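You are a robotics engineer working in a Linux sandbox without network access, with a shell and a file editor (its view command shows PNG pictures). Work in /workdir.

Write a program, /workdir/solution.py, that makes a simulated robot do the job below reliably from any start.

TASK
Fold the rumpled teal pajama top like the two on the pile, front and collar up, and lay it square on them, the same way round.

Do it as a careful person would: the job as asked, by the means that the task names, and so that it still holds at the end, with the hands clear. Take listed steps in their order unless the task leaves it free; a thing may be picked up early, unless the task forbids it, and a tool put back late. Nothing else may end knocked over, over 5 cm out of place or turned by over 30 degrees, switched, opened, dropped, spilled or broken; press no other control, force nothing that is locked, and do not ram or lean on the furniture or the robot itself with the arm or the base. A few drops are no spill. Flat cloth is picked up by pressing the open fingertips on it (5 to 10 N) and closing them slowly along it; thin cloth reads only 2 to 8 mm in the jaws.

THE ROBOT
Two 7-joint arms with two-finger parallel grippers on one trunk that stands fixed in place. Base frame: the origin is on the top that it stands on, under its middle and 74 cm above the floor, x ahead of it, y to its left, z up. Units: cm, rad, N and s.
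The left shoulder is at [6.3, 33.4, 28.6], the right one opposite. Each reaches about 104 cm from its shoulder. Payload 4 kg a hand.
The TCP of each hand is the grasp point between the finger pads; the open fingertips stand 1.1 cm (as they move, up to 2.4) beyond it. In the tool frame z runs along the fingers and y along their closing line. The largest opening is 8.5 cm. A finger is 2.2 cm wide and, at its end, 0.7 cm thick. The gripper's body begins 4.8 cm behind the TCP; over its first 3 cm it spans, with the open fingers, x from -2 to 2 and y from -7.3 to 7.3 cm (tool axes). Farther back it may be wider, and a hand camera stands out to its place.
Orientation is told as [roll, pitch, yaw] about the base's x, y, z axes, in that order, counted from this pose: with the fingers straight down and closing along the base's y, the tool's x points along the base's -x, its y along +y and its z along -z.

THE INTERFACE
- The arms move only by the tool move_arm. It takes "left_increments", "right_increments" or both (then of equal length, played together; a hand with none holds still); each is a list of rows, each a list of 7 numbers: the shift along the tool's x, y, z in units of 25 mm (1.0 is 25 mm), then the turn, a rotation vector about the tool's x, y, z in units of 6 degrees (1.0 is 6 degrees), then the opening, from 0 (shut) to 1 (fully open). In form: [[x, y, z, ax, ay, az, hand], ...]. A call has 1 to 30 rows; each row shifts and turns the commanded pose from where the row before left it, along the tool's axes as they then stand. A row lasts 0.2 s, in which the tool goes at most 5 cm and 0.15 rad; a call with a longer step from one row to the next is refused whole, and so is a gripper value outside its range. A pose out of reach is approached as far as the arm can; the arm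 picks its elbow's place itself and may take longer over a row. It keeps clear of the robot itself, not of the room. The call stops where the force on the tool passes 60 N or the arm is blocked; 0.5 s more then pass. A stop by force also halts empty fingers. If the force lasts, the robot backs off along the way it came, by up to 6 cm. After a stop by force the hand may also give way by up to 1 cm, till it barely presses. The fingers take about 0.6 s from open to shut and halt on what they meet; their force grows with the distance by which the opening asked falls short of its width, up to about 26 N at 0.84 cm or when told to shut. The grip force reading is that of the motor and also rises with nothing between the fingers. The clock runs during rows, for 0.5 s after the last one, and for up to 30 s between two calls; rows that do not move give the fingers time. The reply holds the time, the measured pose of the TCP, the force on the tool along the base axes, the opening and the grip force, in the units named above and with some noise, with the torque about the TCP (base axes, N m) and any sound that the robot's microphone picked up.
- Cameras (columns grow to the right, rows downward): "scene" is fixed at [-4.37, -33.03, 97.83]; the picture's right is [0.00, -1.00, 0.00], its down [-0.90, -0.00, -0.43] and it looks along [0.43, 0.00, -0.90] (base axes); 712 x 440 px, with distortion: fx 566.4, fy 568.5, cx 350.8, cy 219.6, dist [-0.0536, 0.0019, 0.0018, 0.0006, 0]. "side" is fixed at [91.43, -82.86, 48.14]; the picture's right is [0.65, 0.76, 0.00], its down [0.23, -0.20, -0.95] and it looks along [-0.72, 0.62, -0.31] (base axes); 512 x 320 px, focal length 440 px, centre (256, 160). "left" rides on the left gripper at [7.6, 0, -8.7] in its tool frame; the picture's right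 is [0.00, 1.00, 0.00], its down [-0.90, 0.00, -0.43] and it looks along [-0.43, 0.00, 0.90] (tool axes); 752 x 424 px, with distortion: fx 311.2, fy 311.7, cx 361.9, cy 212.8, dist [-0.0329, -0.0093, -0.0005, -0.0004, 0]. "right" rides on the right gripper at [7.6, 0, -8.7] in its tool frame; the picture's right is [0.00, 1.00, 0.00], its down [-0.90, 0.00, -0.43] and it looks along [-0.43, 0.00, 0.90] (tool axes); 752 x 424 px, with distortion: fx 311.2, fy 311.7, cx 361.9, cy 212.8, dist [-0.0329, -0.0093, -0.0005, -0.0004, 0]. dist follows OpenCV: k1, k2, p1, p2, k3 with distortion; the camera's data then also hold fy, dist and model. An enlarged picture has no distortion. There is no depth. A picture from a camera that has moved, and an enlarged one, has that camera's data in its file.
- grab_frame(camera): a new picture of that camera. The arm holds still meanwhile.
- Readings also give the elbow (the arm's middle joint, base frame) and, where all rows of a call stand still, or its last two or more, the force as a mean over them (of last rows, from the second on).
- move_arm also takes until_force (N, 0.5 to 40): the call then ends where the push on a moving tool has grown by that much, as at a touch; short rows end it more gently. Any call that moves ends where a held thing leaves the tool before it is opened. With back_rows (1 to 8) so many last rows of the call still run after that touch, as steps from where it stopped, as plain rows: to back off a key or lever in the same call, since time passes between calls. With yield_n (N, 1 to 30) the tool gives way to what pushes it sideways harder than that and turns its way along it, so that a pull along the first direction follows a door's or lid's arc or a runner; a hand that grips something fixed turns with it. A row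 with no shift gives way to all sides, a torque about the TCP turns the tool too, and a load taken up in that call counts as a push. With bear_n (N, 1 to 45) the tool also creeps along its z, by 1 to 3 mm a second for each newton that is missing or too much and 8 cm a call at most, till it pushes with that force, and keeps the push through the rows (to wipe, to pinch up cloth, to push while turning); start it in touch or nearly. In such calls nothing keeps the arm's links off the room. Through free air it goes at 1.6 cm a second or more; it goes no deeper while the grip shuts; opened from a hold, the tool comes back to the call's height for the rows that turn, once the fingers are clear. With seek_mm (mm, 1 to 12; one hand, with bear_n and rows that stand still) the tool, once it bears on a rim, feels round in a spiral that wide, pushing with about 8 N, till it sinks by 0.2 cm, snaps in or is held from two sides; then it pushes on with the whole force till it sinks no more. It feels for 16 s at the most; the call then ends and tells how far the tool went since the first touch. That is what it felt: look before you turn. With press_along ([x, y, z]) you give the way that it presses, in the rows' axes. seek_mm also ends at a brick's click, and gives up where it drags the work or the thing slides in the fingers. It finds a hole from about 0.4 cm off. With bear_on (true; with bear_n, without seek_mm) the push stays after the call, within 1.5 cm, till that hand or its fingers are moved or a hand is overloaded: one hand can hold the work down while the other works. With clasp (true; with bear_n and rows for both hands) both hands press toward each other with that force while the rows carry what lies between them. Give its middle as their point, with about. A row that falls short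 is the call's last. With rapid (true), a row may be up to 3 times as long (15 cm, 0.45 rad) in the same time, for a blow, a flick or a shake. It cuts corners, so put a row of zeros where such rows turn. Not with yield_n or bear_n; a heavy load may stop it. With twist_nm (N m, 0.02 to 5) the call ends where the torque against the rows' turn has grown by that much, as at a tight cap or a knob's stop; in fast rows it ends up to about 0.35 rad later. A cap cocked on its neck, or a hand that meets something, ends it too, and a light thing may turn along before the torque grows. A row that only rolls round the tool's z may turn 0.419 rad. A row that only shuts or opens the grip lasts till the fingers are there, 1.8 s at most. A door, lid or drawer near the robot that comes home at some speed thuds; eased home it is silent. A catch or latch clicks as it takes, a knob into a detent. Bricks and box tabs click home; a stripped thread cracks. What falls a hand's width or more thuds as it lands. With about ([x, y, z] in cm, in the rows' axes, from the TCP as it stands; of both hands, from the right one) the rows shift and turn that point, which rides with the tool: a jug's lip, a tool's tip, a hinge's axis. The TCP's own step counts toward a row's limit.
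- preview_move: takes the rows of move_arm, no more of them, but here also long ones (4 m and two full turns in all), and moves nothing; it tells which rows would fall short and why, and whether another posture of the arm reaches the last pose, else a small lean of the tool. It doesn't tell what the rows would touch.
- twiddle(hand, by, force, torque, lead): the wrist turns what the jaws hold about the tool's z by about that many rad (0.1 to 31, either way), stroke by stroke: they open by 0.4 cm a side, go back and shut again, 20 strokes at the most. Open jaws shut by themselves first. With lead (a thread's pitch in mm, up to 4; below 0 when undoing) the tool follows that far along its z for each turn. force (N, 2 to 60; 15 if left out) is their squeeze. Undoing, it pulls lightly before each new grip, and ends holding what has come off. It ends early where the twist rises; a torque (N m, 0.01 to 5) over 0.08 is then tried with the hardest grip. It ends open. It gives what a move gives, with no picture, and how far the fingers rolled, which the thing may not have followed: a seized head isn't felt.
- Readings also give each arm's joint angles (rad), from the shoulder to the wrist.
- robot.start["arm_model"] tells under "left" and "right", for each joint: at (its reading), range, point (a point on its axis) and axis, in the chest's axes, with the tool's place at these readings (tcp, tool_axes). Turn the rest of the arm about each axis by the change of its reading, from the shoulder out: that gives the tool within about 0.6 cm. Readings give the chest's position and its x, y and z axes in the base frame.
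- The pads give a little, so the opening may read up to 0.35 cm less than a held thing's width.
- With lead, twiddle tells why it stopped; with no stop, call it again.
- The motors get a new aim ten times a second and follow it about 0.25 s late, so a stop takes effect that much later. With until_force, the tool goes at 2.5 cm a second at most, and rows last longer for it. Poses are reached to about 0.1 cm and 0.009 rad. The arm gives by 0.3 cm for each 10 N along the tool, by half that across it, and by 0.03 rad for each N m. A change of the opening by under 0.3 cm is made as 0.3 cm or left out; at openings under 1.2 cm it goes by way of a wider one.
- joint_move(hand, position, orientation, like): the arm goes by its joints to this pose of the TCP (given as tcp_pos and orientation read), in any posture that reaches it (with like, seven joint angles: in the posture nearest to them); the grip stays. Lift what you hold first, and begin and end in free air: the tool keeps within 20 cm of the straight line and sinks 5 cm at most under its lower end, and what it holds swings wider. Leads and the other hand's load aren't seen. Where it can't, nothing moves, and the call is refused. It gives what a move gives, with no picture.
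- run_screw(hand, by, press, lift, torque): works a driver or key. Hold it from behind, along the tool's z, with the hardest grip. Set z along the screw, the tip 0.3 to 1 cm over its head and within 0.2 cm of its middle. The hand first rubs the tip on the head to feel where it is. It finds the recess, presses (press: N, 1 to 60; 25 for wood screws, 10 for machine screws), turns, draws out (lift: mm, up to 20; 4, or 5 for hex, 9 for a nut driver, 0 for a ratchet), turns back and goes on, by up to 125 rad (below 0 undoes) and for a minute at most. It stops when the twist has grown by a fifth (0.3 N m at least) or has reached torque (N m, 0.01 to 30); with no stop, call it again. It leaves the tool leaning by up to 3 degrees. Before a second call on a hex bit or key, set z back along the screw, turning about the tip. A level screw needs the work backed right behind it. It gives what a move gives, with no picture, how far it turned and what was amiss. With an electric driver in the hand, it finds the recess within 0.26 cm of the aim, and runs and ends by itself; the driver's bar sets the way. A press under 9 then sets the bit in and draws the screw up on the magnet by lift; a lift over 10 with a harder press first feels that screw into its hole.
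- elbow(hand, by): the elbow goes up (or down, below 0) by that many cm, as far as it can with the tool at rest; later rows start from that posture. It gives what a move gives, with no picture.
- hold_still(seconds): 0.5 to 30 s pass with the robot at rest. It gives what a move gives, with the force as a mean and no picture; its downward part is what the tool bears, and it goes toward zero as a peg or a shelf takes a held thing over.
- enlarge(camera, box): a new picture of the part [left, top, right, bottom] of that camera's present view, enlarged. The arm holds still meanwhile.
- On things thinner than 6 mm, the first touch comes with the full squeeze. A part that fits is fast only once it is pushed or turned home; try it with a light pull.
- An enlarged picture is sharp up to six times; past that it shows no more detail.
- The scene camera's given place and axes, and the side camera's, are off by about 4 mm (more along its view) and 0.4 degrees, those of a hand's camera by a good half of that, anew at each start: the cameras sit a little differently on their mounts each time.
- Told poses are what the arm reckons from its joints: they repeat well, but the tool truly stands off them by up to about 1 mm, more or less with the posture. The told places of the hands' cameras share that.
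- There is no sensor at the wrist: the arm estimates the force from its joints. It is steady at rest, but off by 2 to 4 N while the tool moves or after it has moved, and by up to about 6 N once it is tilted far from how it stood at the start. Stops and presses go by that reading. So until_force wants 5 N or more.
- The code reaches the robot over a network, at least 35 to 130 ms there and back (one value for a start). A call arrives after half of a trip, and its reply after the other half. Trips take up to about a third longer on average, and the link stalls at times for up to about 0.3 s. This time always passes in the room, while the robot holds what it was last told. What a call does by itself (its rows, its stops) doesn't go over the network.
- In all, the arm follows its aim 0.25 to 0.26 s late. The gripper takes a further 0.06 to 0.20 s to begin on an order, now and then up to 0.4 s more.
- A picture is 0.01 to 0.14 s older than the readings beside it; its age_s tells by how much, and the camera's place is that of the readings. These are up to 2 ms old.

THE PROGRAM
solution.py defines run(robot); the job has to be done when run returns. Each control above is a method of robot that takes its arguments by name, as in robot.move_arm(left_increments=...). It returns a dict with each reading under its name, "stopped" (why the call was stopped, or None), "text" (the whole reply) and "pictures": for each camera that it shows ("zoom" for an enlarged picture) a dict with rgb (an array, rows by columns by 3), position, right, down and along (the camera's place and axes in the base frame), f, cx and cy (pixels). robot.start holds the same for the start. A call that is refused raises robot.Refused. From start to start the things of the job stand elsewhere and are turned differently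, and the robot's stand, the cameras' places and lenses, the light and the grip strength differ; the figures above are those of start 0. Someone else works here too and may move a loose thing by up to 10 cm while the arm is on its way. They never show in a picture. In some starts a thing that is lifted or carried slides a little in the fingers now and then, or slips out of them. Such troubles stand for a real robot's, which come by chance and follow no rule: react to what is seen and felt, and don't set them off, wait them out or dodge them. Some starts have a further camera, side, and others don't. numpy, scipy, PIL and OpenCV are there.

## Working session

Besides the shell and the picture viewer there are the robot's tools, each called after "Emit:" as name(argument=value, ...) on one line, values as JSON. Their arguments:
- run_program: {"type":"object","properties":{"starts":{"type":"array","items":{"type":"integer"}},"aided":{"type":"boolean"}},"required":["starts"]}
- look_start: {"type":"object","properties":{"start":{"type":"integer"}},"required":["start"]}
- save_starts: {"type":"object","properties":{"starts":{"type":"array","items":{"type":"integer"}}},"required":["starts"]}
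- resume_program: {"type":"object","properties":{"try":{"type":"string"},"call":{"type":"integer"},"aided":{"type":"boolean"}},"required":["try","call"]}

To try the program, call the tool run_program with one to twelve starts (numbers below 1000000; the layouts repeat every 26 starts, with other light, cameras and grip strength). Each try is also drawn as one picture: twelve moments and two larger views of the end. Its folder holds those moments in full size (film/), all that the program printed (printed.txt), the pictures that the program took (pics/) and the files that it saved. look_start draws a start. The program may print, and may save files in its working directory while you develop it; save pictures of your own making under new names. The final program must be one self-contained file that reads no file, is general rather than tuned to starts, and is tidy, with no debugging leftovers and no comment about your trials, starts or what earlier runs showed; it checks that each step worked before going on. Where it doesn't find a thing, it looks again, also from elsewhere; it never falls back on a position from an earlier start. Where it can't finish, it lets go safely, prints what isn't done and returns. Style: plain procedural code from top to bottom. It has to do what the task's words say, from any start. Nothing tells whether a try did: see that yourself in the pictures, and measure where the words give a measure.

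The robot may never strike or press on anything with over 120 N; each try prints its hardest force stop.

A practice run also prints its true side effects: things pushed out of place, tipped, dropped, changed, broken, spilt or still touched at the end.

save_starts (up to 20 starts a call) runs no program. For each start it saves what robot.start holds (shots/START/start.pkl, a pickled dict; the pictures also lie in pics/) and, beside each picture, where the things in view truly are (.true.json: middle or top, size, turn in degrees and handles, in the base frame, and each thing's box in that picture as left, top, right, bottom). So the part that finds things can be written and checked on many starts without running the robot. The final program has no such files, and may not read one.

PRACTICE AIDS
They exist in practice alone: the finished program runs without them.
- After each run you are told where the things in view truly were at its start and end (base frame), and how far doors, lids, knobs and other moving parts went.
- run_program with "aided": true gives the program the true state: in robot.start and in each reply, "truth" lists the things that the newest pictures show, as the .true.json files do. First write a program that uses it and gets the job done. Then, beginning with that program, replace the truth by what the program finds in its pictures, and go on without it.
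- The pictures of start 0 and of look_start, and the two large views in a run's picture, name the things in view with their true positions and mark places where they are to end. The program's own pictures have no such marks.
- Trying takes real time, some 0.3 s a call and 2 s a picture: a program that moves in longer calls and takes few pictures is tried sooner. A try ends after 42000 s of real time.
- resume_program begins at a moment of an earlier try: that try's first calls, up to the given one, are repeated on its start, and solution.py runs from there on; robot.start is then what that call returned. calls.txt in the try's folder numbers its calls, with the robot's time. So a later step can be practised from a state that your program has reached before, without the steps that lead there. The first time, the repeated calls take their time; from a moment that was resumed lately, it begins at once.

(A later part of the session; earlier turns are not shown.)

```bash
cd /workdir/dev; cat act.py plan.py
```

```text
from see import *
#---
AHEAD, BEHIND = ((45, 58), (-5, 66), (-45, 42)), ((120, 30), (-140, 30))


def park(rig, hand, work):
    """Takes an idle hand out to its side, away from where the work is."""
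    side = 1 if hand == "left" else -1
    out = way(side * np.clip(side * bearing(hand, work) + 80, 50, 115))
    pose = np.array([*(SHOULDER[hand][:2] + 38 * out), 32, angle(out) + 180, OPEN, *(15 * out)])
    if norm(rig.pose[hand][:2] - pose[:2]) > 12:
        swing(rig, hand, pose)


def picture_from(rig, hand, pose):
    swing(rig, hand, pose)
    play(rig, {hand: [shifted(rig.pose[hand], gap=OPEN)] * 2})
    return rig.robot.grab_frame(camera=hand)["pictures"][hand]


def survey(rig, spots):
    """Pictures by both hands of spots (outward bearing, distance) round their shoulders."""
    def view(hand, out, away):
        return view_pose(hand, SHOULDER[hand][:2] + away * way(out if hand == "left" else -out), 52)
    for hand in sorted(HANDS, key=lambda h: -abs(rig.pose[h][1])):
        swing(rig, hand, view(hand, *AHEAD[0]))
    pictures = []
    for hand in HANDS:
        pictures += [picture_from(rig, hand, view(hand, *spot)) for spot in spots]
        swing(rig, hand, view(hand, *AHEAD[0]))
    return pictures


def snap(rig, target, height=55):
    """A picture of a place from above, by the hand that sees it best."""
    def cost(hand):
        pose = poses[hand]
        hidden = robot_shadow(pose[:3] + tool_axes(pose) @ CAMERA_AT, 0)[norm(GRID - target, axis=2) < 10].mean()
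        return 20 * arm_shape(hand, pose, pose[None, 5:])[0][0] + 100 * hidden + abs(norm(target - SHOULDER[hand][:2]) - 48)
    poses = {hand: view_pose(hand, target, height) for hand in HANDS}
    hand = min(HANDS, key=cost)
    park(rig, OTHER[hand], target)
    return picture_from(rig, hand, poses[hand])


def look(rig, target, z=0.4, height=55):
    """Finds the top near a place, looking again wherever it runs out of sight."""
    pictures = []
    for _ in range(3):
        pictures.append(snap(rig, target, height))
        top = find_top(pictures, rig.table, z)
        if top is None or len(top.cut) < 3:
            break
        point = top.cut[np.argmax(norm(top.cut - top.middle, axis=1))]
        target = point + 4 * unit(point - top.middle)
    return top


def support(rig, point):
    return PILE_TOP if np.all(abs(within(rig.pile, point)) < np.divide(PILE_SEEN, 2)) else 0.0


def pinch(rig, grips, depth, turns):
    """Takes up the cloth at grips (point, direction). True if every hand then holds it.

    With a depth, one finger presses that far inside an edge and the other sweeps the edge up. Without, both close on the point."""
    gap = max(3, depth + 0.6) if depth else 3 + rig.misses % 3
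    lead = gap / 2 if depth else 0.5
    points = {}
    for hand, (point, into) in grips.items():
        z = support(rig, point + into * depth) + 0.12 - 0.1 * min(rig.misses, 2)
        points[hand] = np.array([*(point + into * (max(depth, 0.25) - lead)), z, finger_yaw(hand, point, into, turns[hand]), gap])
    leans, _ = choose_leans(points, level=True)
    drawn_back = 5.67 - np.sqrt(5.7**2 - (gap / 2 - 0.5) ** 2)
    poses = {}
    for hand, point in points.items():
        poses[hand] = shifted(np.array([*point, *leans[hand]]), rise=1.1 * np.sin(np.radians(norm(leans[hand]))) - drawn_back)
        if OTHER[hand] not in grips:
            park(rig, OTHER[hand], point)
    order = sorted(grips, key=lambda h: norm(rig.pose[h][:2] - poses[h][:2]))
    down = {h: [shifted(poses[h], rise=rise) for rise in (6.5, 1.6, 0.7, 0)] for h in grips}
    closing = {h: [shifted(poses[h], grips[h][1] * lead * part, drawn_back * part, left)
                   for part, left in ((0.3, 0.45 * gap), (1, 0))] for h in grips}
    if all(swing(rig, hand, shifted(poses[hand], rise=HOVER)) for hand in order):
        if play(rig, down) and play(rig, closing) and all(holds(rig, hand) for hand in grips):
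            rig.misses = 0
            return True
        note(rig, "MISS", [rig.reply[h + "_finger_gap"] for h in grips])  #dbg
        let_go(rig, grips)
    note(rig, "FAILED PINCH")  #dbg
    rig.misses += 1
    return False


def bite(rig, depth):
    """How far inside an edge to pinch: deeper after a miss."""
    return depth + rig.misses % 3


def let_go(rig, hands):
    play(rig, {h: [shifted(rig.pose[h], rise=rise, gap=3.5) for rise in (0.3, 0.6, 4, HOVER)] for h in hands})


def carry(rig, paths, onward, sweep=3.5):
    """Takes the held cloth along the paths, then opens and strokes the loose end flat. False if that was cut short."""
    release = ((0.3, 0, 1.5), (1, 0, 2.5), (1 + sweep / 2, 0, 2.5), (1 + sweep, 0.2, 2.5), (1 + 1.3 * sweep, 4, 3.5), (1 + 1.3 * sweep, HOVER, 4.5))
    ends = {h: [paths[h][-1] + [*(onward[h] * s), rise, 0, gap] for s, rise, gap in release] for h in paths}
    if glide(rig, {h: list(paths[h]) + ends[h] for h in paths}):
        return True
    note(rig, "CUT SHORT", [holds(rig, h) for h in paths])  #dbg
    if any(holds(rig, hand) for hand in paths):
        goals = {h: paths[h][-1] if rig.pose[h][2] > 20 else rig.pose[h] for h in paths}
        glide(rig, {h: [np.array([*goal[:2], 3 + support(rig, goal[:2]), goal[3], 0])] for h, goal in goals.items()})
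    let_go(rig, paths)
    return False
from act import *
#---
HALF = [(15.4, 0), (16, 24), (20, 24), (21.5, 32), (14, 38.8), (5.3, 42.5), (0, 41.4)]
FLAT = np.vstack([line(np.vstack([HALF, np.multiply(HALF[::-1], [-1, 1]), HALF[:1]]), 7), [(a, b) for a in (-6, 6) for b in (10, 20, 30)]])
HEM_GRIP, COLLAR_GRIP, FOLD_LINE, CROSS_LINE, STACK_MIDDLE = 13.6, 6.7, 9.5, 18.3, 6.5
AXLE, CLIMB = 6.5, 9


def set_pile(rig, pile):
    """Notes the pile's place, and how far each cell is from it, from the robot's feet and from the table's edge."""
    rig.pile = pile
    rig.off_pile = distance(paint(at(pile, box(*FOLDED))))
    feet = np.min([norm(GRID - foot, axis=2) for foot in FEET], 0) - 5
    rig.clear = np.minimum(rig.off_pile, feet)
    rig.floor = np.minimum(-distance(rig.table), feet)
    rig.room = np.minimum(rig.floor, rig.off_pile)
    rig.finger_room = np.minimum(rig.clear - 2.3, rig.floor - 0.7)


def shortfall(field, points, margin):
    return np.maximum(margin - sample(field, points), 0).max(-1)


def over_feet(frames, middle, size):
    """How deep the robot's feet would stand in a rectangle of each frame."""
    away = np.array(FEET) - at(frames, [0, middle])[..., None, :]
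    across, along = (abs(np.sum(away * way(frames[..., None, 2] - turn), -1)) for turn in (90, 0))
    return np.maximum(np.minimum(size[0] / 2 - across, size[1] / 2 - along) + 4.5, 0).max(-1)


@lru_cache(maxsize=None)
def reach_map(hand, z):
    cells = GRID[4::9, 4::9]
    points = np.column_stack([cells.reshape(-1, 2), np.full(cells.size // 2, z)])
    cost = np.min([lean @ lean / 2000 + arm_shape(hand, points, lean[None])[0] for lean in LEANS[::5]], 0)
    return cv2.resize(cost.reshape(cells.shape[:2]), (9 * cells.shape[1], 9 * cells.shape[0]))


def reach(hand, points, z=1):
    """How hard it is for a hand to be at these points."""
    return sample(reach_map(hand, z), points)


def places(rig, runs):
    """Frames all over the free part of the table, each with the length of a run that ends there."""
    cells = GRID[::9, ::9][rig.room[::9, ::9] > 0]
    cells = cells[(np.minimum(reach("left", cells), reach("right", cells)) < 6) & (cells[:, 0] > 0)]
    return np.array([[*cell, heading, run] for heading in range(-180, 180, 10) for cell in cells for run in runs])


def cheapest(frames, rough, exact):
    """The best frame and its cost: the roughly best few of each heading are nudged into place and given their exact cost."""
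    costs = rough(frames)
    order = np.argsort(costs)
    short = np.concatenate([order[frames[order, 2] == heading][[0, 12]] for heading in np.unique(frames[:, 2])])
    nudges = np.mgrid[-3:4, -3:4, -3:4, 0:1].reshape(4, -1).T * [0.6, 0.6, 1.5, 0]
    best = [frame + nudges[np.argmin(rough(frame + nudges))] for frame in frames[short[np.argsort(costs[short])][:24]]]
    return min(((exact(frame), frame) for frame in best), key=lambda pair: pair[0])


def lay_paths(starts, frame, across, hang):
    """For each hand the points [x, y, z, part of the turn made] that lift the cloth, hang it and draw it out; and the turn."""
    middle, top = np.mean(list(starts.values()), 0), at(frame, [0, frame[3]])
    before = {hand: starts[hand] - middle for hand in starts}
    after = {hand: at(frame, [across[hand], 0]) - frame[:2] for hand in starts}
    turn = nearest(angle(after["left"]), 90, 360) - nearest(angle(before["left"]), 90, 360) if len(starts) == 2 else 0
    slack = max(hang - 4.6 - frame[3], 0)
    paths = {}
    for hand in starts:
        paths[hand] = []
        for part, rise in ((0, 0), (0.3, 0.55), (0.65, 0.95), (1, 1), (1, 1.002), (1, 1)):
            offset = way(angle(before[hand]) + part * turn) * (norm(before[hand]) * (1 - part) + norm(after[hand]) * part)
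            centre = middle + (top - middle) * part
            centre[0] += max(30 - centre[0], 0) * np.sin(np.pi * part)
            paths[hand].append([*(centre + offset), 12 + (hang - 12) * rise, part])
        paths[hand] += [[*at(frame, [across[hand], b]), z, 1] for b, z in ((hang - 7.6 - slack, hang - 9), (3.4, 3 + slack), (0, 1))]
    return {hand: np.array(path) for hand, path in paths.items()}, turn


def grip_points(grips):
    return {hand: np.array([*(edge + into), 0.2, angle(into) + 90]) for hand, (edge, into) in grips.items()}


def lay_effort(grips, frame, across, hang):
    """How far the arms are past their limits on the way, or the hanging cloth too near the mast."""
    paths, _ = lay_paths({hand: grip[0] for hand, grip in grips.items()}, frame, across, hang)
    costs = []
    for k in (0.5, 1, 1.5, 2, 2.5, 3, 6, 6.25, 6.5, 6.75, 7, 8):
        points = {hand: path[int(k)] + k % 1 * (path[int(k + 0.9)] - path[int(k)]) for hand, path in paths.items()}
        cloth = line([point[:2] for point in points.values()] * 2, 3)
        costs.append(choose_leans(points)[1] + max(8 - norm(cloth - BRACKET[:2], axis=1).min(), 0) * (k < 7))
    return 2 * max(costs) + 2 * np.mean(costs)


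def lay_cost(rig, frames, across, hang):
    """A rough cost of drawing the cloth out to each of the frames."""
    run, cost = frames[:, 3:] * way(frames[:, 2]), 0
    for hand, a in across.items():
        cost += 2 * np.max([reach(hand, at(frames, [a, 0]) + part * run, 1 + part * 40) for part in (0, 0.25, 0.5, 0.75, 1)], 0)
    if len(across) == 2:
        cost += np.maximum(-np.sign(across["right"]) * way(frames[:, 2])[:, 0] - 0.1, 0) * 6
    hanging = at(frames[:, None], [[a, 0] for a in (-8, 0, 8)]) + run[:, None]
    ends = at(frames[:, None], [[a, b] for a in across.values() for b in (2, -1)])
    cost += shortfall(rig.clear, ends, 3) + 0.3 * shortfall(rig.floor, ends, 0) + (hang + 4 - frames[:, 3]) ** 2 / 120
    return cost + 0.05 * shortfall(rig.room, hanging, 2) + np.maximum(12 - hanging[:, 1, 0], 0)


def plan_lay(rig, grips, across, hang, shape, later):
    """Where to draw the cloth out so that its likely shape has room and the two points `later` can be taken; and the cost."""
    def room(frames):
        length = shape[:, 1].max()
        cost = 0.2 * shortfall(rig.room, at(frames[:, None], shape), 4) + over_feet(frames, length / 2, (24, length))
        return cost + 0.5 * shortfall(rig.finger_room, at(frames[:, None], later), 4)

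    def rough(frames):
        taking = np.minimum(*(reach(h, at(frames, later[0])) + reach(OTHER[h], at(frames, later[1])) for h in HANDS))
        return room(frames) + taking + lay_cost(rig, frames, across, hang)

    def exact(frame):
        taking = share([(at(frame, point), way(frame[2] + 90 * len(grips))) for point in later])[0]
        return room(frame[None])[0] + taking + lay_cost(rig, frame[None], across, hang)[0] + lay_effort(grips, frame, across, hang)
    return cheapest(places(rig, (hang + 4, hang - 4, hang - 10)), rough, exact)


def share(grips, ends=()):
    """The cost and the order of hands with which two grips are best taken, and carried to their ends."""
    def cost(hands):
        taking = choose_leans(grip_points(dict(zip(hands, grips))), level=True)[1]
        return taking + sum(choose_leans(dict(zip(hands, pair)))[1] for pair in ends)
    return min((cost(hands), hands) for hands in (HANDS, HANDS[::-1]))


def fold_effort(frame):
    """How hard the sleeves and the two side folds are on the arms with the top lying flat at a frame."""
    cost = 0
    for side in (1, -1):
        grips = [(at(frame, [side * a, b]), way(frame[2] + side * 90)) for a, b in ((15.4, 2.2), (20.5, 28.7))]
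        cost += share(grips, [[np.array([*at(frame, [side * a, b]), 2]) for a, b in ((2, 2.2), (-1, 29))]])[0]
    return cost + 0.5 * min(share([(at(frame, [a, 37]), -way(frame[2])) for a in (-16.5, 16.5)])[0], 4)


def cross_room(rig, frames, pull):
    """How short of room the last fold is at each frame, if the cloth is first pulled that far by its collar."""
    fingers = at(frames[:, None], [(side * COLLAR_GRIP, b + pull) for b in (-5, -9, 40) for side in (1, -1)])
    return shortfall(rig.clear, fingers, 3) + 0.3 * shortfall(rig.floor, fingers[:, :2], 1) + pull / 20


def plan_cross(rig, frame):
    """The cost of the last fold, and how far to pull the cloth before it."""
    grips = [(at(frame, [side * COLLAR_GRIP, 42]), -way(frame[2])) for side in (1, -1)]
    plans = []
    for pull in range(0, 21, 4):
        room = cross_room(rig, frame[None], pull)[0]
        if not plans or room < min(plans)[0]:
            over = [[np.array([*at(frame, [side * COLLAR_GRIP, b + pull]), z]) for side in (1, -1)] for b, z in ((39, 2), (18, 16), (-6, 2))]
            plans.append((room + 0.5 * share(grips, over)[0], pull))
    return min(plans)


def fold_room(rig, frames):
    """How far the flat top at each frame, or the fingers that take its edges, would be short of room."""
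    fingers = at(frames[:, None], [(s * a, b) for s in (1, -1) for a, b in ((16, 2.2), (20.5, 28.7), (COLLAR_GRIP, 42.3), (HEM_GRIP, -1))])
    cloth = at(frames[:, None], FLAT)
    cost = shortfall(rig.room, cloth[:, abs(FLAT[:, 0]) < 17], 0.5) + 0.1 * shortfall(rig.room, cloth, 5) + over_feet(frames, 20, (30, 40))
    for failed in rig.avoided:
        cost += 1.5 * (norm(frames[:, :2] - failed[:2], axis=1) + abs(nearest(frames[:, 2] - failed[2], 0, 360)) / 4 < 10)
    return cost + shortfall(rig.finger_room, fingers, 0) + 0.2 * shortfall(rig.finger_room, fingers, 3)


def stack_at(frame, pull):
    return np.array([*at(frame, [0, STACK_MIDDLE + pull]), frame[2] + 180])


def half_extent(size, edge):
    return size[1] / 2 if edge == 180 else size[0] / 2


def path_effort(hand, points, z):
    """How far the arm is past its limits at worst along a path, on which its lean can change only gradually."""
    worst, lean = 0, None
    for point in line(points, 6):
        excess = arm_shape(hand, np.array([*point, z]), LEANS)[0]
        jump = 0 if lean is None else np.maximum(norm(LEANS - lean, axis=1) - 14, 0)
        best = np.argmin(excess + jump + np.sum(LEANS**2, 1) / 2000)
        worst, lean = max(worst, excess[best]), LEANS[best]
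    return worst


def tow_route(rig, stack, goal, edge, climbing):
    """The cheapest way to tow the folded top by the middle of one edge: its cost, the hand and the poses of the axle.

    Towed cloth trails like a cart with its axle behind its middle, so a route is made of turns about that axle and straight runs."""
    lead, aim = stack[2] + edge, goal[2] + edge
    first, last = stack[:2] - AXLE * way(lead), goal[:2] - AXLE * way(aim)
    half = half_extent(FOLDED, edge)
    size = (2 * half_extent(FOLDED[::-1], edge), 2 * half)
    runs = np.repeat([2 * half + 8, 2 * half, 1.2 * half, 0.5 * half, 1], 81)
    turning = last - runs[:, None] * way(aim)
    via = (first + turning) / 2 + np.tile(np.mgrid[-4:5, -4:5].reshape(2, -1).T * 7.0, (5, 1))
    out = nearest(angle(via - first), lead, 360)
    on = nearest(angle(turning - via), out, 360)
    end = nearest(aim, on, 360)
    keys = [(first, lead), (first, out), (via, out), (via, on), (turning, on), (turning, end), (last, end)]
    keys = np.stack([np.column_stack([np.broadcast_to(p, via.shape), np.broadcast_to(h, len(via))]) for p, h in keys], 1)
    poses = np.concatenate([np.linspace(keys[:, k], keys[:, k + 1], 7, axis=1)[:, 1:] for k in range(6)], 1)
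    cloth = at(poses[:, :, None], line(box(*size), 12) + [0, AXLE])
    steps = np.diff(keys, axis=1)
    cost = (0.3 * shortfall(rig.floor, cloth, 0) + over_feet(poses, AXLE, size) ** 2 / 2).max(1)
    cost += abs(steps[..., 2]).sum(1) / 130 + norm(steps[..., :2], axis=2).sum(1) / 100
    cost += 0.5 * shortfall(rig.off_pile, cloth[:, :30] if climbing else cloth, 0).max(1)
    cost += climbing * abs(steps[:, 4, 2]) * np.exp(-runs / 15) / 12 + (0 if edge == 180 else 1)
    hitch = at(poses, [0, AXLE + half - 2])
    plans = []
    for hand in HANDS:
        round_the_back = abs(np.diff(angle(hitch - SHOULDER[hand][:2]))).max(1) > 180
        costs = cost + reach(hand, hitch).max(1) + 20 * round_the_back
        best = np.argmin(costs)
        plans.append((costs[best] + path_effort(hand, hitch[best, ::5], 5), hand, keys[best]))
    return min(plans, key=lambda plan: plan[0])


def plan_tow(rig, stack):
    """The cost of getting the folded top onto the pile, and the first tow of it: the hand, the edge and the route."""
    plans = []
    for edge in (180, 90, -90):
        stage = np.array([*(rig.pile[:2] - (2 * half_extent(FOLDED, edge) + 4) * way(rig.pile[2] + edge)), rig.pile[2]])
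        if edge != 180 and sample(rig.floor, stage[None, :2])[0] < 5:
            continue
        cost, hand, route = tow_route(rig, stack, rig.pile, edge, True)
        plans.append((cost, hand, edge, route))
        if min(plan[0] for plan in plans) > 3.5:
            rest = tow_route(rig, stage, rig.pile, edge, True)[0] + 0.7
            for other in (180, 90, -90):
                cost, hand, route = tow_route(rig, stack, stage, other, False)
                plans.append((cost + rest, hand, other, route))
    return min(plans, key=lambda plan: plan[0])


def work_cost(rig, frame):
    cross, pull = plan_cross(rig, frame)
    return 2 * fold_room(rig, frame[None])[0] + 0.5 * fold_effort(frame) + cross + 0.5 * plan_tow(rig, stack_at(frame, pull))[0]


def plan_work(rig, grips, across):
    """Where to lay the top out by its hem so that it can be folded and towed to the pile; and the cost."""
    def hems(frames):
        return np.column_stack([at(frames, [0, -2.3]), frames[:, 2]])

    def rough(frames):
        flats = hems(frames)
        cost = 2 * fold_room(rig, flats) + np.min([cross_room(rig, flats, pull) for pull in (0, 8, 16)], 0)
        for a, b in (((15, 2), (20, 30)), ((-15, 2), (-20, 30)), ((-7, 41), (7, 41))):
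            cost += 0.5 * np.minimum(*(reach(h, at(flats, a)) + reach(OTHER[h], at(flats, b)) for h in HANDS))
        return cost + 0.5 * lay_cost(rig, frames, across, 43) + abs(nearest(frames[:, 2] + 180 - rig.pile[2], 0, 360)) / 150
    return cheapest(places(rig, (47, 42)), rough, lambda frame: work_cost(rig, hems(frame[None])[0]) + 0.5 * lay_effort(grips, frame, across, 43))
```

```bash
cd /workdir/dev; cat steps.py; cat build.py; cat extra.py
```

```text
from plan import *
#---
LIFTS = 36


def locate_pile(rig, pictures):
    """Looks closely at the likeliest places in the pictures until one is the pile."""
    ruled_out = ~rig.table
    for _ in range(3):
        near = spot_pile(pictures, rig.table, ruled_out)
        if check_pile(rig, near):
            return True
        ruled_out = ruled_out | (norm(GRID - near, axis=2) < 18)
    return False


def check_pile(rig, near):
    for shift in (0, 8):
        pile = find_pile(snap(rig, near + shift * way(angle(near) + 90), 45), rig.table, near)
        note(rig, "pile", near, pile, rig.robot.pile)  #dbg
        if pile is not None:
            set_pile(rig, pile)
            return True
    return False


def search(rig, z=0.4):
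    """Finds the top where it should be, or else anywhere on the table."""
    top = look(rig, rig.expected, z)
    for spots in (AHEAD, BEHIND):
        if top is None:
            glimpse = find_top(survey(rig, spots), rig.table, z)
            top = glimpse and look(rig, glimpse.middle, z)
    if top:
        rig.expected = top.middle
    return top


def lay(rig, grips, frame, across, hang, depth):
    """Lifts the cloth by the grips, lets it hang and draws it out on the table so that it trails along the frame."""
    paths, turn = lay_paths({hand: point + into * depth for hand, (point, into) in grips.items()}, frame, across, hang)
    closing = frame[2] + (90 if len(grips) == 1 else 0)
    turns = {hand: nearest(closing - angle(grips[hand][1]), turn) for hand in grips}
    note(rig, "lay", {h: g[0] for h, g in grips.items()}, frame, list(across.values()), hang, "turn", np.array(list(turns.values())))  #dbg
    if not pinch(rig, grips, depth, turns):
        return False
    paths = {h: [np.array([*point[:3], rig.pose[h][3] + turns[h] * point[3], 0]) for point in paths[h]] for h in grips}
    done = carry(rig, paths, dict.fromkeys(grips, -way(frame[2])), 3.5 if depth else 0)
    rig.expected = at(frame, [0, 20]) if done else np.mean([rig.pose[hand][:2] for hand in grips], 0)
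    rig.released = [rig.pose[hand][:2] for hand in grips] if done else []
    return done


def corner_grip(rig, top, corner):
    """The grip that closes across the cloth a little way in from a corner, where the fingers have room."""
    into = inward(top, corner)[0]
    points = corner + np.outer(np.arange(2.2, 6, 0.5), into)
    return points[np.argmax(sample(rig.finger_room, points) > 1.2)], way(angle(into) + 90)


def grip_edge(rig, top, start, direction):
    """Where a line from inside the cloth leaves it, or else where the fingers run out of room."""
    points = line([start, edge_along(top, start, direction)], 0.1)
    free = points[sample(rig.finger_room, points) > 0]
    return free[-1] if len(free) else points[-1]


def taking_cost(rig, grips):
    crowded = shortfall(rig.finger_room, np.array([point for point, _ in grips.values()]), 1.5)
    return choose_leans(grip_points(grips), level=True)[1] + 0.7 * crowded


def lay_by_hem(rig, top, frame):
    """Lays the top out front down by the two ends of its hem. False if they can't be taken."""
    flip = -1 if shows_print(top, frame, WHALE) else 1
    plans = []
    for hands in (HANDS, HANDS[::-1]):
        sides = dict(zip(hands, (-HEM_GRIP, HEM_GRIP)))
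        grips = {h: (grip_edge(rig, top, at(frame, [a, 9]), -way(frame[2])), way(frame[2])) for h, a in sides.items()}
        taking = taking_cost(rig, grips)
        if taking < 5:
            across = {h: flip * a * 1.02 for h, a in sides.items()}
            cost, place = plan_work(rig, grips, across)
            note(rig, "hem option", hands, flip, taking, cost, place)  #dbg
            plans.append((cost + taking, cost, grips, place, across))
    if plans:
        _, cost, grips, place, across = min(plans, key=lambda plan: plan[0])
        rig.good_enough = max(rig.good_enough, cost + 2) + 1
        lay(rig, grips, place, across, 43, bite(rig, 2.3))
    return bool(plans)


def is_fresh(rig, point):
    return all(norm(point - old) > 12 for old in rig.released)


def far_corners(rig, top):
    return [(p, q) for p, q in combinations(corners(top), 2) if norm(p - q) > 40 and (is_fresh(rig, p) or is_fresh(rig, q))]


def sleeve_ends(top, frame):
    return [[top.rim[np.argmax(within(frame, top.rim) @ [side, 0.7])] for side in (1, -1)]]


def lay_by_ends(rig, top, pairs):
    """Stretches the top between the best of the pairs of corners and draws it out. False if none can be taken."""
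    options = []
    for pair in pairs:
        for hands in (HANDS, HANDS[::-1]):
            grips = {hand: corner_grip(rig, top, p) for hand, p in zip(hands, pair)}
            taking = taking_cost(rig, grips)
            if taking < 5:
                options.append((taking - norm(pair[0] - pair[1]) + sum(15 * inward(top, p)[1] - 3 * cuff_likeness(top, p) for p in pair), grips))
    if not options:
        return False
    grips = min(options, key=lambda option: option[0])[1]
    half = min(norm(grips["left"][0] - grips["right"][0]) + 2.5, 44.5) / 2
    shape = np.vstack([line(box(44, 4), 8), line(box(30, 32), 8) + [0, 17], [(0, 12), (0, 22)]])
    sides = [{"left": -s * half, "right": s * half} for s in (1, -1)]
    plans = [(*plan_lay(rig, grips, across, 41, shape, [(-HEM_GRIP, 33), (HEM_GRIP, 33)]), across) for across in sides]
    _, place, across = min(plans, key=lambda plan: plan[0])
    lay(rig, grips, place, across, 41, 0)
    return True


def lay_by_corner(rig, top):
    """Lifts the top by its most pointed corner and trails it out, which untwists it and brings another corner to the far end."""
    options = []
    for corner in corners(top):
        pointed = 0.5 * norm(corner - top.middle) - 25 * inward(top, corner)[1] + 8 * cuff_likeness(top, corner)
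        taking, hand = min((taking_cost(rig, {hand: corner_grip(rig, top, corner)}), hand) for hand in HANDS)
        options.append((taking - pointed + 12 * (not is_fresh(rig, corner)), {hand: corner_grip(rig, top, corner)}))
    grips = sorted(options, key=lambda option: option[0])[rig.misses // 2 % len(options)][1]
    across = dict.fromkeys(grips, 0)
    shape = np.vstack([line([(-10, 46), (-10, 22), (0, 0), (10, 22), (10, 46), (-10, 46)], 7), [(0, 24), (0, 36)]])
    _, place = plan_lay(rig, grips, across, 53, shape, [(0, -2), (0, 47)])
    lay(rig, grips, place, across, 53, 0)


def free_sleeves(rig, top, frame):
    """Lifts the chest by the sleeves' upper edges, so that their tucked ends drop out, and draws it flat again. False if they can't be taken."""
    ahead, grips = way(frame[2]), []
    for side in (1, -1):
        edge, out = at(frame, SLEEVE_TOP * [side, 1]), way(frame[2] - side * 15)
        on_cloth = np.cumprod(sample(top.field, edge - 2 * out) < 0).sum()
        grips.append((grip_edge(rig, top, edge[max(on_cloth - 7, 0)] - 2 * out, out), -out))
    cost, hands = share(grips)
    if cost > 4 or not pinch(rig, dict(zip(hands, grips)), 2.3, dict.fromkeys(hands, 0)):
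        return False
    paths = {hand: [shifted(rig.pose[hand], b * ahead, z)[:5] for b, z in ((-2, 7), (-6, 13), (-1, 6), (2, 1))] for hand in hands}
    carry(rig, paths, {hand: way(frame[2] - side * 30) for hand, side in zip(hands, (1, -1))})
    return True


def spread_out(rig):
    """Works the top until it lies flat, front down and with room to be folded. Its outline and frame, or None."""
    hem_lays = stretches = 0
    while True:
        top = search(rig)
        if top is None:
            return None
        frame = find_hem(top)
        note(rig, "STATE mid", top.middle, 0.5, "area", area(top.mask), "hem", frame, *([] if frame is None else ["misfit", misfit(top.field, HEM, frame), misfit(top.field, SHOULDERS, frame), "reach", within(frame, top.rim)[:, 0].min(), within(frame, top.rim)[:, 0].max(), "print", shows_print(top, frame, WHALE), "work", work_cost(rig, frame)]))  #dbg
        if frame is not None and lies_flat(top, frame) and not shows_print(top, frame, WHALE) and work_cost(rig, frame) < rig.good_enough:
            return top, fit(top.field, np.vstack([HEM, SHOULDERS]), frame)
        if rig.lifts_left <= 0:
            return None
        rig.lifts_left -= 1
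        opening_up = stretches == 0 or stretches < 3 and area(top.mask) > 780
        if frame is not None and rig.misses < 2 and hem_lays < 3 and lay_by_hem(rig, top, frame):
            hem_lays += 1
        elif frame is not None and rig.misses < 4 and stretches < 5 and lay_by_ends(rig, top, sleeve_ends(top, frame)):
            hem_lays, stretches = 0, stretches + (not rig.misses)
        elif opening_up and rig.misses < 3 and lay_by_ends(rig, top, far_corners(rig, top)):
            hem_lays, stretches = 0, stretches + (not rig.misses)
        else:
            lay_by_corner(rig, top)
            hem_lays = stretches = 0


def turn_over(rig, grips, ends, turns, heights, onward, depth, pull=0):
    """Takes two edges, draws them back by `pull` and brings them over in arcs to their ends [x, y, z]."""
    hands = share(grips, [ends])[1]
    if not pinch(rig, dict(zip(hands, grips)), depth, dict(zip(hands, turns))):
        return False
    paths = {}
    for hand, end, turn, height in zip(hands, ends, turns, heights):
        start = shifted(rig.pose[hand], -pull * onward, min(pull, 1.5))
        paths[hand] = [shifted(rig.pose[hand], -onward, 1)[:5], start[:5]] if pull else []
        paths[hand] += [np.array([*(start[:2] + (end[:2] - start[:2]) * (1 - np.cos(t)) / 2),
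                                  start[2] + (end[2] - start[2]) * t / np.pi + height * np.sin(t), start[3] + turn * t / np.pi, 0])
                        for t in np.linspace(0, np.pi, 8)[1:]]
    return carry(rig, paths, dict.fromkeys(hands, onward))


def fold_side(rig, top, frame, side):
    """Folds one side and its sleeve over the back, by the hem's corner and the sleeve's end."""
    over = -side * way(frame[2] - 90)
    depth = bite(rig, 2.3)
    hem = grip_edge(rig, top, at(frame, [side * 12, 2.2]), -over)
    cuff = grip_edge(rig, top, at(frame, [side * 12, 28.7]), -over)
    most = np.clip(12 * (side * within(frame, cuff)[0] - 19.5), 0, 20)
    slant = np.clip(nearest(angle(inward(top, cuff, 2.3)[0]) - angle(over), 0, 360), -most, most)
    into = way(angle(over) + slant)
    (hem_a, hem_b), (cuff_a, cuff_b) = within(frame, np.array([hem + depth * over, cuff + depth * into])) * [side, 1]
    ends = [(2 * FOLD_LINE - hem_a, hem_b, 1.4), (max(2 * FOLD_LINE + 1 - cuff_a, -2.5), cuff_b, 1.5)]
    ends = [np.array([*at(frame, [side * a, b]), z]) for a, b, z in ends]
    note(rig, "side", side, hem_a, hem_b, cuff_a, cuff_b, slant)  #dbg
    return turn_over(rig, [(hem, over), (cuff, into)], ends, (0, -2 * slant), (3.5, 0.6 * (cuff_a - FOLD_LINE) + 1), over, depth)


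def fold_across(rig, top, frame, pull):
    """Brings the collar end over the hem, so that the front faces up."""
    back, depth = -way(frame[2]), bite(rig, 3.4)
    edges = [grip_edge(rig, top, at(frame, [a, 35]), -back) for a in (-COLLAR_GRIP, COLLAR_GRIP)]
    ends = [np.array([*at(frame, [a, 2 * CROSS_LINE + pull + depth - b]), 1.8]) for a, b in within(frame, np.array(edges))]
    return turn_over(rig, [(edge, back) for edge in edges], ends, (0, 0), (14.5, 14.5), back, depth, pull)


def side_edge(side, folded):
    return line([(side * FOLD_LINE, 38), (side * FOLD_LINE, 1)] if side in folded else [(side * 15.9, 20), (side * 15.4, 1)])


def fold(rig, top, frame):
    """Makes the three folds, checking each. The frame of the folded top, or None."""
    folded, rig.misses = [], 0
    while rig.misses < 3:
        if len(folded) == 2:
            pull = plan_cross(rig, frame)[1]
            note(rig, "cross", pull)  #dbg
            fold_across(rig, top, frame, pull)
            if not rig.misses:
                return stack_at(frame, pull)
        else:
            side = -1 if folded else 1
            fold_side(rig, top, frame, side)
            folded += [] if rig.misses else [side]
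        top = look(rig, at(frame, [0, 21]), 0.6)
        if top is None:
            return None
        rig.expected = top.middle
        edges = [side_edge(side, folded) for side in (1, -1) if folded != [side]]
        frame = fit(top.field, np.vstack(edges + [line([(-8, 0), (8, 0)]), SHOULDERS[abs(SHOULDERS[:, 0]) < 7]]), frame)
        note(rig, "FOLDED mid", top.middle, 0.6, folded, frame, *[-sample(top.field, at(frame, side_edge(s, folded)))[::9] for s in (1, -1)])  #dbg
        if max(misfit(top.field, side_edge(side, folded), frame) for side in (1, -1)) > 1.2:
            return None
    rig.avoided.append(frame)
    rig.misses = rig.good_enough = 0
    return None


def see_stack(rig, guess):
    """The folded top's outline, frame and size, if it is there and neat; else None."""
    z = 1.2 + support(rig, guess[:2])
    top = look(rig, guess[:2], z, 45)
    if top is None:
        return None
    rig.expected = top.middle
    shape = line(box(1, 1), 0.05)
    fits = [fit_box(top, [*top.middle, guess[2] + turn], FOLDED) for turn in (0, -25, 25)]
    frame, size = min(fits, key=lambda found: misfit(top.field, shape * found[1], found[0]))
    frame[:2], size[1] = at(frame, [0, NECK_RISE / 2]), size[1] + NECK_RISE
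    sticking_out = (abs(within(frame, top.rim)) - size / 2).max()
    note(rig, "STACK mid", top.middle, z, frame, size, "out", sticking_out, "on pile", within(rig.pile, frame[:2]), nearest(frame[2] - rig.pile[2], 0, 360), rig.robot.pile)  #dbg
    neat = np.all(abs(size - FOLDED) < 2.3) and sticking_out < 1.4 and shows_print(top, frame, range(-6, -1))
    return (top, frame, size) if neat else None


def tow(rig, top, stack, size, hand, edge, route):
    """Tows the folded top by the middle of one edge along a route, holding that edge high where it climbs the pile. Its likely frame."""
    ahead, depth = way(stack[2] + edge), bite(rig, 2.3)
    hitch = AXLE + half_extent(size, edge) - depth + (1.6 if edge == 180 else 0.5)
    if not pinch(rig, {hand: (edge_along(top, stack[:2] + 5 * ahead, ahead), -ahead)}, depth, {hand: route[:, 2].max() + route[:, 2].min() - 2 * route[0, 2]}):
        return stack
    yaw = rig.pose[hand][3] - route[0, 2]
    poses = line(route * [1, 1, 0.3], 3) / [1, 1, 0.3]
    points = at(poses, [0, hitch])
    heights = np.interp(sample(rig.off_pile, points), [3.5, 14.5], [9, 2.5])
    ground, onward = support(rig, at(route[-1], [0, AXLE])), way(route[-1, 2])
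    lowering = [(0, 2)]
    if ground:
        lowering = [(0.055 * (CLIMB - 1) ** 2, CLIMB), (1, 5), (0, 2)]
        left = norm(points - points[-1], axis=1)
        heights = np.maximum(heights, np.interp(left, [8, 22, 30], [ground + CLIMB, 9, 0]))[left > lowering[0][0] + 1]
    path = [np.array([*point, z, yaw + pose[2], 0]) for point, z, pose in zip(points, heights, poses)]
    path += [np.array([*(points[-1] - short * onward), ground + z, yaw + route[-1, 2], 0]) for short, z in lowering]
    carry(rig, {hand: path}, {hand: onward}, 0)
    heading = rig.pose[hand][3] - yaw
    return np.array([*(rig.pose[hand][:2] - (hitch - AXLE + 1) * way(heading)), heading - edge])


def corner_errors(rig, stack, size):
    """How far each corner of the folded top is from that of the pile, across and along it."""
    return within(rig.pile, at(stack, box(*size))) - box(*FOLDED)


def square_up(rig, top, stack, size):
    """Pulls the edge that falls shortest of the pile's out to it, gripping off its middle to turn the top as well."""
    errors, pulls = corner_errors(rig, stack, FOLDED), []
    for k, normal in enumerate(np.array([(0, -1), (1, 0), (0, 1), (-1, 0)])):
        first, last = -errors[k:k + 2] @ normal
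        part = np.clip(0.25 * (last - first) / max(first + last, 0.1), -0.3, 0.3)
        start = at(stack, part * (box(*size)[k + 1] - box(*size)[k]))
        pulls.append(((first + last) / 2 + part * (last - first), start, at(stack, normal) - stack[:2]))
    amount, start, out = max(pulls, key=lambda pull: pull[0])
    grip = (edge_along(top, start, out), -out)
    hand = min(HANDS, key=lambda h: choose_leans(grip_points({h: grip}), level=True)[1])
    note(rig, "square", amount, within(stack, grip[0]))  #dbg
    if pinch(rig, {hand: grip}, bite(rig, 2.5), {hand: 0}):
        carry(rig, {hand: [shifted(rig.pose[hand], out * (amount + 0.3), 1.2)[:5]]}, {hand: out}, 1)


def bring_to_pile(rig, stack):
    """Tows the folded top until it lies square on the pile."""
    for _ in range(8):
        if sample(rig.off_pile, at(stack, line(box(*FOLDED), 3))).min() > -1 and not check_pile(rig, rig.pile[:2]):
            note(rig, "pile not confirmed")  #dbg
        seen = see_stack(rig, stack)
        if seen is None:
            return False
        top, stack, size = seen
        if norm(stack[:2] - rig.pile[:2]) < 5:
            return True
        cost, hand, edge, route = plan_tow(rig, stack)
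        if abs(np.diff(route[:, 2])).sum() > 70 and norm(route[-1, :2] - route[-2, :2]) > 25 and support(rig, route[-1, :2]):
            route = route[:-1]
        note(rig, "tow", cost, hand, edge, route.ravel())  #dbg
        stack = tow(rig, top, stack, size, hand, edge, route)
    return False


def do_job(rig):
    """Returns what isn't done, or None."""
    pictures = []
    for spots in (AHEAD, BEHIND, AHEAD):
        pictures += survey(rig, spots)
        rig.table = find_table(pictures)
        if locate_pile(rig, pictures):
            break
    else:
        return "the pile was not found, so the top is not folded"
    glimpse = find_top(pictures, rig.table, 2)
    rig.expected = glimpse.middle if glimpse else rig.pile[:2]
    for _ in range(4):
        flat = spread_out(rig)
        if flat is None:
            return "the top could not be spread out, so it is not folded"
        stack = fold(rig, *flat)
        if stack is not None and bring_to_pile(rig, stack):
            return None
    return "the top does not lie neatly folded on the pile"


def run(robot):
    rig = SimpleNamespace(robot=robot, reply=robot.start, misses=0, lifts_left=LIFTS, released=[], avoided=[], good_enough=4,
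                          pose={hand: read_pose(robot.start, hand, robot.start[hand + "_finger_gap"]) for hand in HANDS})
    try:
        undone = do_job(rig)
    except robot.Refused as refusal:
        undone = f"the robot refused a move: {refusal}"
    print("Not done: " + undone if undone else "The top lies folded on the pile.")
import sys,re
mode=sys.argv[1] if len(sys.argv)>1 else 'dev'
parts=[]
for n in ('core','see','act','plan','steps'):
    s=open(f'/workdir/dev/{n}.py').read()
    if '#---\n' in s: s=s.split('#---\n',1)[1]
    if mode=='final': s='\n'.join(l for l in s.split('\n') if '#dbg' not in l)
    parts.append(s.strip('\n'))
out='\n\n\n'.join(parts)+'\n'
if mode!='final':
    out+='''

import sys; sys.path.insert(0,'/workdir/dev')
from dbg import *
_run=run
def run(robot): _run(Spy(robot))
'''
    if len(sys.argv)>2: out+=open(sys.argv[2]).read()
open('/workdir/solution.py','w').write(out);compile(out,'s','exec');print(len(out.split('\n')),'lines')
LIFTS=13
def run(robot):
    global CLIMB
    CLIMB=(8,11)[startno()%2]
    spy=Spy(robot);_run(spy)
    if 'side' in robot.start['pictures'] and spy.pile:
        import viz
        u,v=viz.project({k:np.array(x) if isinstance(x,list) else x for k,x in robot.start['pictures']['side'].items()},np.array(spy.pile['centre']))
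        try: cv2.imwrite('side.jpg',robot.enlarge(camera='side',box=[int(np.clip(u-85,0,340)),int(np.clip(v-55,0,209)),int(np.clip(u+85,170,511)),int(np.clip(v+55,110,319))])['pictures']['zoom']['rgb'][...,::-1])
        except Exception as e: print(e)
```

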